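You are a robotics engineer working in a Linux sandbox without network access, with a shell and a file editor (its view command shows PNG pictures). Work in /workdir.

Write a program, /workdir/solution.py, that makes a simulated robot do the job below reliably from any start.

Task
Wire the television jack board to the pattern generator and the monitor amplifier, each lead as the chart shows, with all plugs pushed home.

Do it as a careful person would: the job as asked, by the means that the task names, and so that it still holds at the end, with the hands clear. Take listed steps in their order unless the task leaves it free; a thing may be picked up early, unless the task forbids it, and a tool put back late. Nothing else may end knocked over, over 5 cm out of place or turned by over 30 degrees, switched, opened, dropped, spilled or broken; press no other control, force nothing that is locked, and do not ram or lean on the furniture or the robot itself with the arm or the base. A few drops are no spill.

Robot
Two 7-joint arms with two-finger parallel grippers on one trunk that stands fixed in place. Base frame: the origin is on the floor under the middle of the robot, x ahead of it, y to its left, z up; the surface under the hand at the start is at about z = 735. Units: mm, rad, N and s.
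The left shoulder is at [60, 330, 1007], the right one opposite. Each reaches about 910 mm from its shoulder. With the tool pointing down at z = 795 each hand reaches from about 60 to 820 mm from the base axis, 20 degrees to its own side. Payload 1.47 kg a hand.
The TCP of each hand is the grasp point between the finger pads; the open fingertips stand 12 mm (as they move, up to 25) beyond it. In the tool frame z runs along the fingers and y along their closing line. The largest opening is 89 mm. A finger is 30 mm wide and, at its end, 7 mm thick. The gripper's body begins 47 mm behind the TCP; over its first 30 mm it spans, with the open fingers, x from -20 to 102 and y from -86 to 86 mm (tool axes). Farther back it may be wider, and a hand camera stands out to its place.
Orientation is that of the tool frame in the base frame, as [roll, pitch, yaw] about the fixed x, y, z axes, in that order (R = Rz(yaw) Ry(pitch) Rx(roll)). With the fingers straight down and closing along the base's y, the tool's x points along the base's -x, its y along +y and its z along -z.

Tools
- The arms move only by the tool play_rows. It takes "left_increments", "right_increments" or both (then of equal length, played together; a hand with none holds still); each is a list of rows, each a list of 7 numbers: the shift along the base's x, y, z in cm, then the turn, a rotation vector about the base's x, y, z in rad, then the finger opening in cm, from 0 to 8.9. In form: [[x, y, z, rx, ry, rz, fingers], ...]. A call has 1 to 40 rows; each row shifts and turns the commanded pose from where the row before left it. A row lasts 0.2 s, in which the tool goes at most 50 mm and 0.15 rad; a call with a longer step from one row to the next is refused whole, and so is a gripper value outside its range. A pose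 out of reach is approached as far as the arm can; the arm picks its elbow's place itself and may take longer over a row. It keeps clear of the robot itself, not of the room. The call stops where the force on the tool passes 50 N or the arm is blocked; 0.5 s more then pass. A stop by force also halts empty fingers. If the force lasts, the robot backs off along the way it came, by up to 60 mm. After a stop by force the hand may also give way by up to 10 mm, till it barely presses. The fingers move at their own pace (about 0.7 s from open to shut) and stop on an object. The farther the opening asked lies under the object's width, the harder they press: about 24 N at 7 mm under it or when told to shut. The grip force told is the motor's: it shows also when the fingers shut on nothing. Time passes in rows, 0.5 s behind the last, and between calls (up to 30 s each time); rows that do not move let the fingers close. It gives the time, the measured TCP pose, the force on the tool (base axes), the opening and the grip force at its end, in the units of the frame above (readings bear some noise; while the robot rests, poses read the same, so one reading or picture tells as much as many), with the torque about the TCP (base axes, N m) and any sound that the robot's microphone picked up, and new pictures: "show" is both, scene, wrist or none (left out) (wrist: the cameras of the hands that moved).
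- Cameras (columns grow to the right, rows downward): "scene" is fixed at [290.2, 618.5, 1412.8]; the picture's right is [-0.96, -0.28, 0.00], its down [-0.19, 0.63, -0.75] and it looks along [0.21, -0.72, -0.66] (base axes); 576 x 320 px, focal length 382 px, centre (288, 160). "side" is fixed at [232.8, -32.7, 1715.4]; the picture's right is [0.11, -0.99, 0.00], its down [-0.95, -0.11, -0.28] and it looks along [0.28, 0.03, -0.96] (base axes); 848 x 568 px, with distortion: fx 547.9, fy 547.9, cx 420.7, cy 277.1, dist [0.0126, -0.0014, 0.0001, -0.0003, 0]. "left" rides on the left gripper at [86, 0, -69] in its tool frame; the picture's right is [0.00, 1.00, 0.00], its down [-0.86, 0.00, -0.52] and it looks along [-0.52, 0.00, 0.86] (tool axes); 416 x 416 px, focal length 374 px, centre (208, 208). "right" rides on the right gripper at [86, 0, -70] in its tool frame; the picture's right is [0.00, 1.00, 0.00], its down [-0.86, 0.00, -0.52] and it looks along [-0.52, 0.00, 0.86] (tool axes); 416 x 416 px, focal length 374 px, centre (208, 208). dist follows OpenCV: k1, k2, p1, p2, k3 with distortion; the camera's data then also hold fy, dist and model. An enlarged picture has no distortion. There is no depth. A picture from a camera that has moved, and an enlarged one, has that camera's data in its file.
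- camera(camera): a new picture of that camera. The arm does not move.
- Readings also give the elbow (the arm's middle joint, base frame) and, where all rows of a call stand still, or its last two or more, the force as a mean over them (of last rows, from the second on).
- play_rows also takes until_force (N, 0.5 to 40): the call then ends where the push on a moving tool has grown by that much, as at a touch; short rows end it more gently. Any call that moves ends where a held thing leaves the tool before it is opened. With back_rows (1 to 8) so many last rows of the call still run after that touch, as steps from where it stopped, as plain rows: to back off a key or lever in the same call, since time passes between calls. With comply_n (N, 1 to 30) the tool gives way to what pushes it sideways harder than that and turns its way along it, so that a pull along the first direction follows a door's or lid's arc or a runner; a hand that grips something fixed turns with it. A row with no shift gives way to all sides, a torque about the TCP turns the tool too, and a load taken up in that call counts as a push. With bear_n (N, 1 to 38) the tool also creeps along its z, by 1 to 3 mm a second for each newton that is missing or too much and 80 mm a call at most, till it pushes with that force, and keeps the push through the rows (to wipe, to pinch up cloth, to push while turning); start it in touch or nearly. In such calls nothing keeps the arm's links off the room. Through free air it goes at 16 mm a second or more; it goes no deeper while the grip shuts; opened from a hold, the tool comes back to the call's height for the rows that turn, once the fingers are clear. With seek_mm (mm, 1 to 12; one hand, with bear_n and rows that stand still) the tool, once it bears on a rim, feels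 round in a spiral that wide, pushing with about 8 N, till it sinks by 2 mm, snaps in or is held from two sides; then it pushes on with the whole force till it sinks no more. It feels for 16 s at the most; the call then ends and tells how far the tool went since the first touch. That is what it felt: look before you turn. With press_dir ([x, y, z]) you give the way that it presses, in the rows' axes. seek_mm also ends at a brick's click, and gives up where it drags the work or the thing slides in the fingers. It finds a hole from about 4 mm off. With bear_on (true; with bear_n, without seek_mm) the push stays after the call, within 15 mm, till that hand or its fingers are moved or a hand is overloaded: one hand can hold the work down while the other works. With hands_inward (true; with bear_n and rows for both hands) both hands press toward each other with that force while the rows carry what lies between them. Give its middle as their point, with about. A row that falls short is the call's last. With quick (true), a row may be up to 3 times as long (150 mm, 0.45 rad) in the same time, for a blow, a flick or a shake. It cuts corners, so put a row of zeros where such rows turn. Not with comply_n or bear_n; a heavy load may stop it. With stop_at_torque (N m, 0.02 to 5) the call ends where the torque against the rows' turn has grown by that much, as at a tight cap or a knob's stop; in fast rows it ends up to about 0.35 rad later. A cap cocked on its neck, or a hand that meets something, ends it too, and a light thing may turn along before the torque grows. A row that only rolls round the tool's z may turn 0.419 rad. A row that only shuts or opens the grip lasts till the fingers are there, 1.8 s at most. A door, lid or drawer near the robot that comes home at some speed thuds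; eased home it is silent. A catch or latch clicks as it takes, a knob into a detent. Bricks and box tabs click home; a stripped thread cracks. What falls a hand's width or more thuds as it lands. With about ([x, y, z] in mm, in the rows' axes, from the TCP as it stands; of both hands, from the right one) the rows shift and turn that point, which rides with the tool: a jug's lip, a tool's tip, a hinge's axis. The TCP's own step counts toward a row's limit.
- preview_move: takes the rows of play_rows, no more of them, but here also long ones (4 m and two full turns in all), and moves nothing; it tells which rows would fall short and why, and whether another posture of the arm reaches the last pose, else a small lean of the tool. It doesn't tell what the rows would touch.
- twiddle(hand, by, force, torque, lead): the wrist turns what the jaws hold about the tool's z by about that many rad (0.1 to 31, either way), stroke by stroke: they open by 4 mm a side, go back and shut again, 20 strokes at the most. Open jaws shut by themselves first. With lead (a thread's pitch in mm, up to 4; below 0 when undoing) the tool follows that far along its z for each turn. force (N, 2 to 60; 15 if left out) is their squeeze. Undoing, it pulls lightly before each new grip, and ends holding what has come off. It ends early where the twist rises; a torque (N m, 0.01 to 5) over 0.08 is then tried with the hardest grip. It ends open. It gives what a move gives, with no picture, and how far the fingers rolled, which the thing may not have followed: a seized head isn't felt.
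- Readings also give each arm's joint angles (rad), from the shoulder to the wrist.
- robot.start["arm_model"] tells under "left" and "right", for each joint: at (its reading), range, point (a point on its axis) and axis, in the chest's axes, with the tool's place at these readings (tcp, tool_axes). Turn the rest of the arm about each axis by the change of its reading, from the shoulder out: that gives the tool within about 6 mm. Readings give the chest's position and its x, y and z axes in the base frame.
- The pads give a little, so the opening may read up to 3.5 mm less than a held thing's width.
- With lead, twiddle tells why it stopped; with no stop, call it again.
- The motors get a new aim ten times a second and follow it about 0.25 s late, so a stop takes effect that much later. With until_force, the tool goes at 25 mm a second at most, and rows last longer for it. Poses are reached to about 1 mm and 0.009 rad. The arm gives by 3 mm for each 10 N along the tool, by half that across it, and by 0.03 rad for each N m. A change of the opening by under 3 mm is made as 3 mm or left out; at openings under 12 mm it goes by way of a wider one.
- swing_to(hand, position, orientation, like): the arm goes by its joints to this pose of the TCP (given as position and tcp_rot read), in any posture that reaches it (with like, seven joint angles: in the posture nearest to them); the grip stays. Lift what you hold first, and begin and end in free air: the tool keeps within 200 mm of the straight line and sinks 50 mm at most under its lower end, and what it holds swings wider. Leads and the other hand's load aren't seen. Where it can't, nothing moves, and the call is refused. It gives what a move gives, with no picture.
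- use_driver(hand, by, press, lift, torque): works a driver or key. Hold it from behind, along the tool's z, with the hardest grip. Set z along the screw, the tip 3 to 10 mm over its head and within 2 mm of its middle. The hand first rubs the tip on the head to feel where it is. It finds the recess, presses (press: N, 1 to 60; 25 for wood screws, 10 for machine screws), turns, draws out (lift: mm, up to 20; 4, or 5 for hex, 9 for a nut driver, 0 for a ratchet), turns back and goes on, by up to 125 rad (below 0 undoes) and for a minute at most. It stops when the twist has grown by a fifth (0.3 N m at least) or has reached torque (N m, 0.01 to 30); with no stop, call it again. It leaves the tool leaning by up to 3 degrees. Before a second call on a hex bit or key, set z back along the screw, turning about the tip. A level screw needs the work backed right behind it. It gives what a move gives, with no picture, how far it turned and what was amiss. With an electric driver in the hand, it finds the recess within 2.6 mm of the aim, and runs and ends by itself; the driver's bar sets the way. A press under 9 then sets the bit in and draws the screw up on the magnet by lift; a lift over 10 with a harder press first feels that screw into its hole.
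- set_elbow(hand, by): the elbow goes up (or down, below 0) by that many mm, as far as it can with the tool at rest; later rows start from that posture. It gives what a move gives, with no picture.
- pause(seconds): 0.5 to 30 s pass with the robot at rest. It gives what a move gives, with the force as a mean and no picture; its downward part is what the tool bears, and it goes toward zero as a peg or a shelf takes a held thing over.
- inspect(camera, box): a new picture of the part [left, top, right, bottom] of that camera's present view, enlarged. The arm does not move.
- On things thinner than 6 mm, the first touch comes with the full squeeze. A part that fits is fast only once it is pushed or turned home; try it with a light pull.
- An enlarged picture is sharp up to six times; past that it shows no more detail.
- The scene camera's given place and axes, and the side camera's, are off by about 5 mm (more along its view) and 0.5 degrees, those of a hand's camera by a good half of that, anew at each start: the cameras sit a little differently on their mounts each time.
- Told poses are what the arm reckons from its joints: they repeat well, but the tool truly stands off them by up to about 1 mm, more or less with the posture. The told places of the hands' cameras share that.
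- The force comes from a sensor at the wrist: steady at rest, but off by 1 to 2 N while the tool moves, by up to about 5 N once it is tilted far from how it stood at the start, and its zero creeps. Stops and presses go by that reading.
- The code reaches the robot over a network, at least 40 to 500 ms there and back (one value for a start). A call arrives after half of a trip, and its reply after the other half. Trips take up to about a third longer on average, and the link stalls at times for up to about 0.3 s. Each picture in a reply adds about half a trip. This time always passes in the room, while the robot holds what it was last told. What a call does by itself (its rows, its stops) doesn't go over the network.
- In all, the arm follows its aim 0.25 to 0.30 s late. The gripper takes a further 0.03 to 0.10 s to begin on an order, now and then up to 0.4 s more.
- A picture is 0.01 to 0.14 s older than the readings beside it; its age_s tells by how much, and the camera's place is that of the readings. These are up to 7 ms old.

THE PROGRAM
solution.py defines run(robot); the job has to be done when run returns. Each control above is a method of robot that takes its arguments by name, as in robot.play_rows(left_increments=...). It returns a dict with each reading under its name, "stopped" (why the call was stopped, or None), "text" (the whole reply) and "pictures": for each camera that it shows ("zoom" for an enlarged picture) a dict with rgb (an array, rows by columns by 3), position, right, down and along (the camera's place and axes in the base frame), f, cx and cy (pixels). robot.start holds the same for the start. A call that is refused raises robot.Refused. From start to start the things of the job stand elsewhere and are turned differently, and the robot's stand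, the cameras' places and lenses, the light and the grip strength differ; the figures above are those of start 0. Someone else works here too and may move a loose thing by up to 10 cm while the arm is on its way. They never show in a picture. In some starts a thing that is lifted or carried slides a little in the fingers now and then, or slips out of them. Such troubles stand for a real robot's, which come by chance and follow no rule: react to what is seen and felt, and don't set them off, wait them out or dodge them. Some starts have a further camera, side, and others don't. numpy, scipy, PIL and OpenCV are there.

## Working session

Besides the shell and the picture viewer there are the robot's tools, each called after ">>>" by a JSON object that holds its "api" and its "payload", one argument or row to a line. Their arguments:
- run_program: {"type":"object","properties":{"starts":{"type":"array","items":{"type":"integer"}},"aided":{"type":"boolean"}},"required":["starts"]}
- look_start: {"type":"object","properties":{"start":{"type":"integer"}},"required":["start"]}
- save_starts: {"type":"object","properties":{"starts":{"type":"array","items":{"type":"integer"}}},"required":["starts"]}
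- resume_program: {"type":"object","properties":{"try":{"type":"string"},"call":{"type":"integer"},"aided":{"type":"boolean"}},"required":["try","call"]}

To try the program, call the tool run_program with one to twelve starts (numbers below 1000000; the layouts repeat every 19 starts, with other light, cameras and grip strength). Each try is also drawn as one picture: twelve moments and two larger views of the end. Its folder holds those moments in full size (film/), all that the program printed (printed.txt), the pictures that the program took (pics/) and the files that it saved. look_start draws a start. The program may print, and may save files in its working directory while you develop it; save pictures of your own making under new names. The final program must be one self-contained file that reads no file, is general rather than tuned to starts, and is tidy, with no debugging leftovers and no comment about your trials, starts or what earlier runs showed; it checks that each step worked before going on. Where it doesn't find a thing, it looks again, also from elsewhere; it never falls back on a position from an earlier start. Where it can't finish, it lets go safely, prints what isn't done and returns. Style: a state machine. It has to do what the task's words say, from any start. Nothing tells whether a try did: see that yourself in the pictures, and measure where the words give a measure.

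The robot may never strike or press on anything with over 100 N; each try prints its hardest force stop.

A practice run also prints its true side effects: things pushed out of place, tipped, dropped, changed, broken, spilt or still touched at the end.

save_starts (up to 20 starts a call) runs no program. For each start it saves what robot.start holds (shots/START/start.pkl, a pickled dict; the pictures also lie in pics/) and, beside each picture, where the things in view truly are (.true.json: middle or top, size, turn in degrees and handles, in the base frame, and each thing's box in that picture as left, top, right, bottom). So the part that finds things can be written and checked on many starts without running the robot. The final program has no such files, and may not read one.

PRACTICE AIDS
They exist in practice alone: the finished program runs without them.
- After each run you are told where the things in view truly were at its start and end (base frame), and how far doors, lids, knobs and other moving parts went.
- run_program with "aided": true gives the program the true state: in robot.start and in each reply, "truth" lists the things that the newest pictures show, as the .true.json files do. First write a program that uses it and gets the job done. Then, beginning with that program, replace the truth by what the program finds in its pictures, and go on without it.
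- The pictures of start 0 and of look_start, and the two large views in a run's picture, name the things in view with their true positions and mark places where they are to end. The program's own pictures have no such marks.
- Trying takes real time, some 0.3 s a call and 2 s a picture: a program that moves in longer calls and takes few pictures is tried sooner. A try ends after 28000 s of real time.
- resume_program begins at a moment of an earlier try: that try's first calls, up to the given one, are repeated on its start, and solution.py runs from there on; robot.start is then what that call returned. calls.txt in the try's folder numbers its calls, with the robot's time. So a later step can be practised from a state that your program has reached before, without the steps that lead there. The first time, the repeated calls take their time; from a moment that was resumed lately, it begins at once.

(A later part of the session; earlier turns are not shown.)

View /workdir/v/fin_c.png

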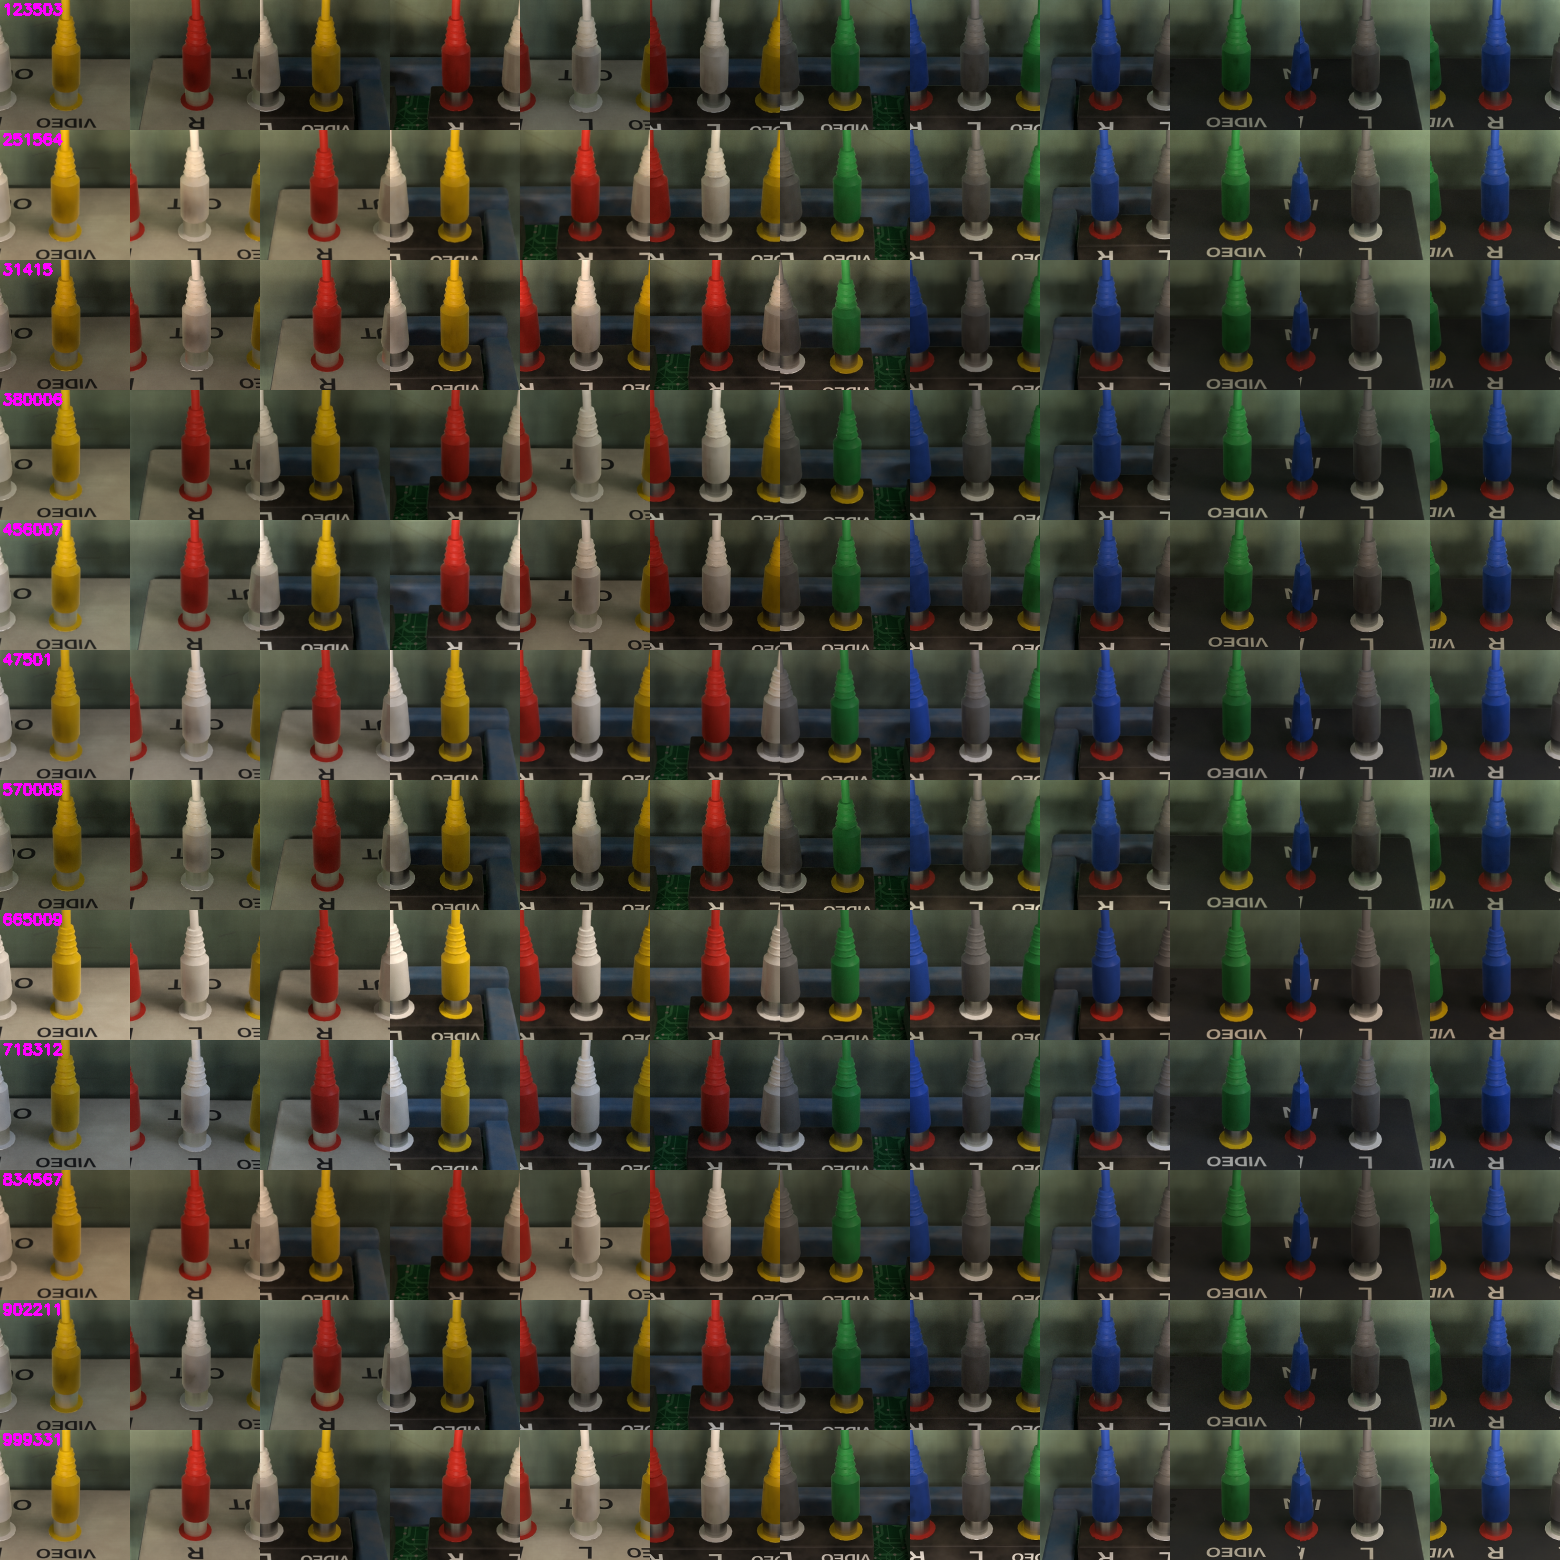

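View /workdir/v/odd2.png

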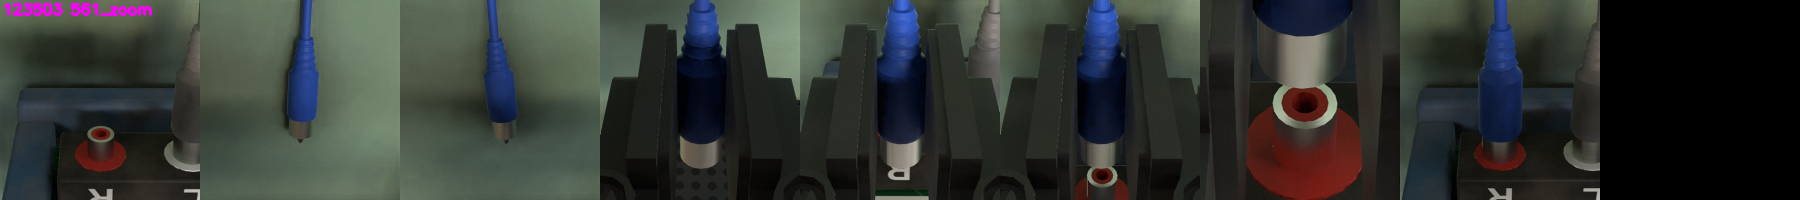

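```bash
cd /workdir && cmp solution.py runs/027_start999331/solution.py && cmp solution.py runs/026_start190/solution.py && echo same; grep -n -E '\bopen\(|pickle|truth|# DEV|keep\(|imwrite|imread|[^.]\blog\(' solution.py; grep -n 'print(' solution.py
```

```text
same
46:# Hue of each lead against the mat, as log(red / green) and log(blue / green). White is a bright grey.
1006:                    print("Could not clear the hands:", trouble)
1482:        print("No plug is home in: " + ", ".join(missing) if missing else "All twelve plugs are home.")
```

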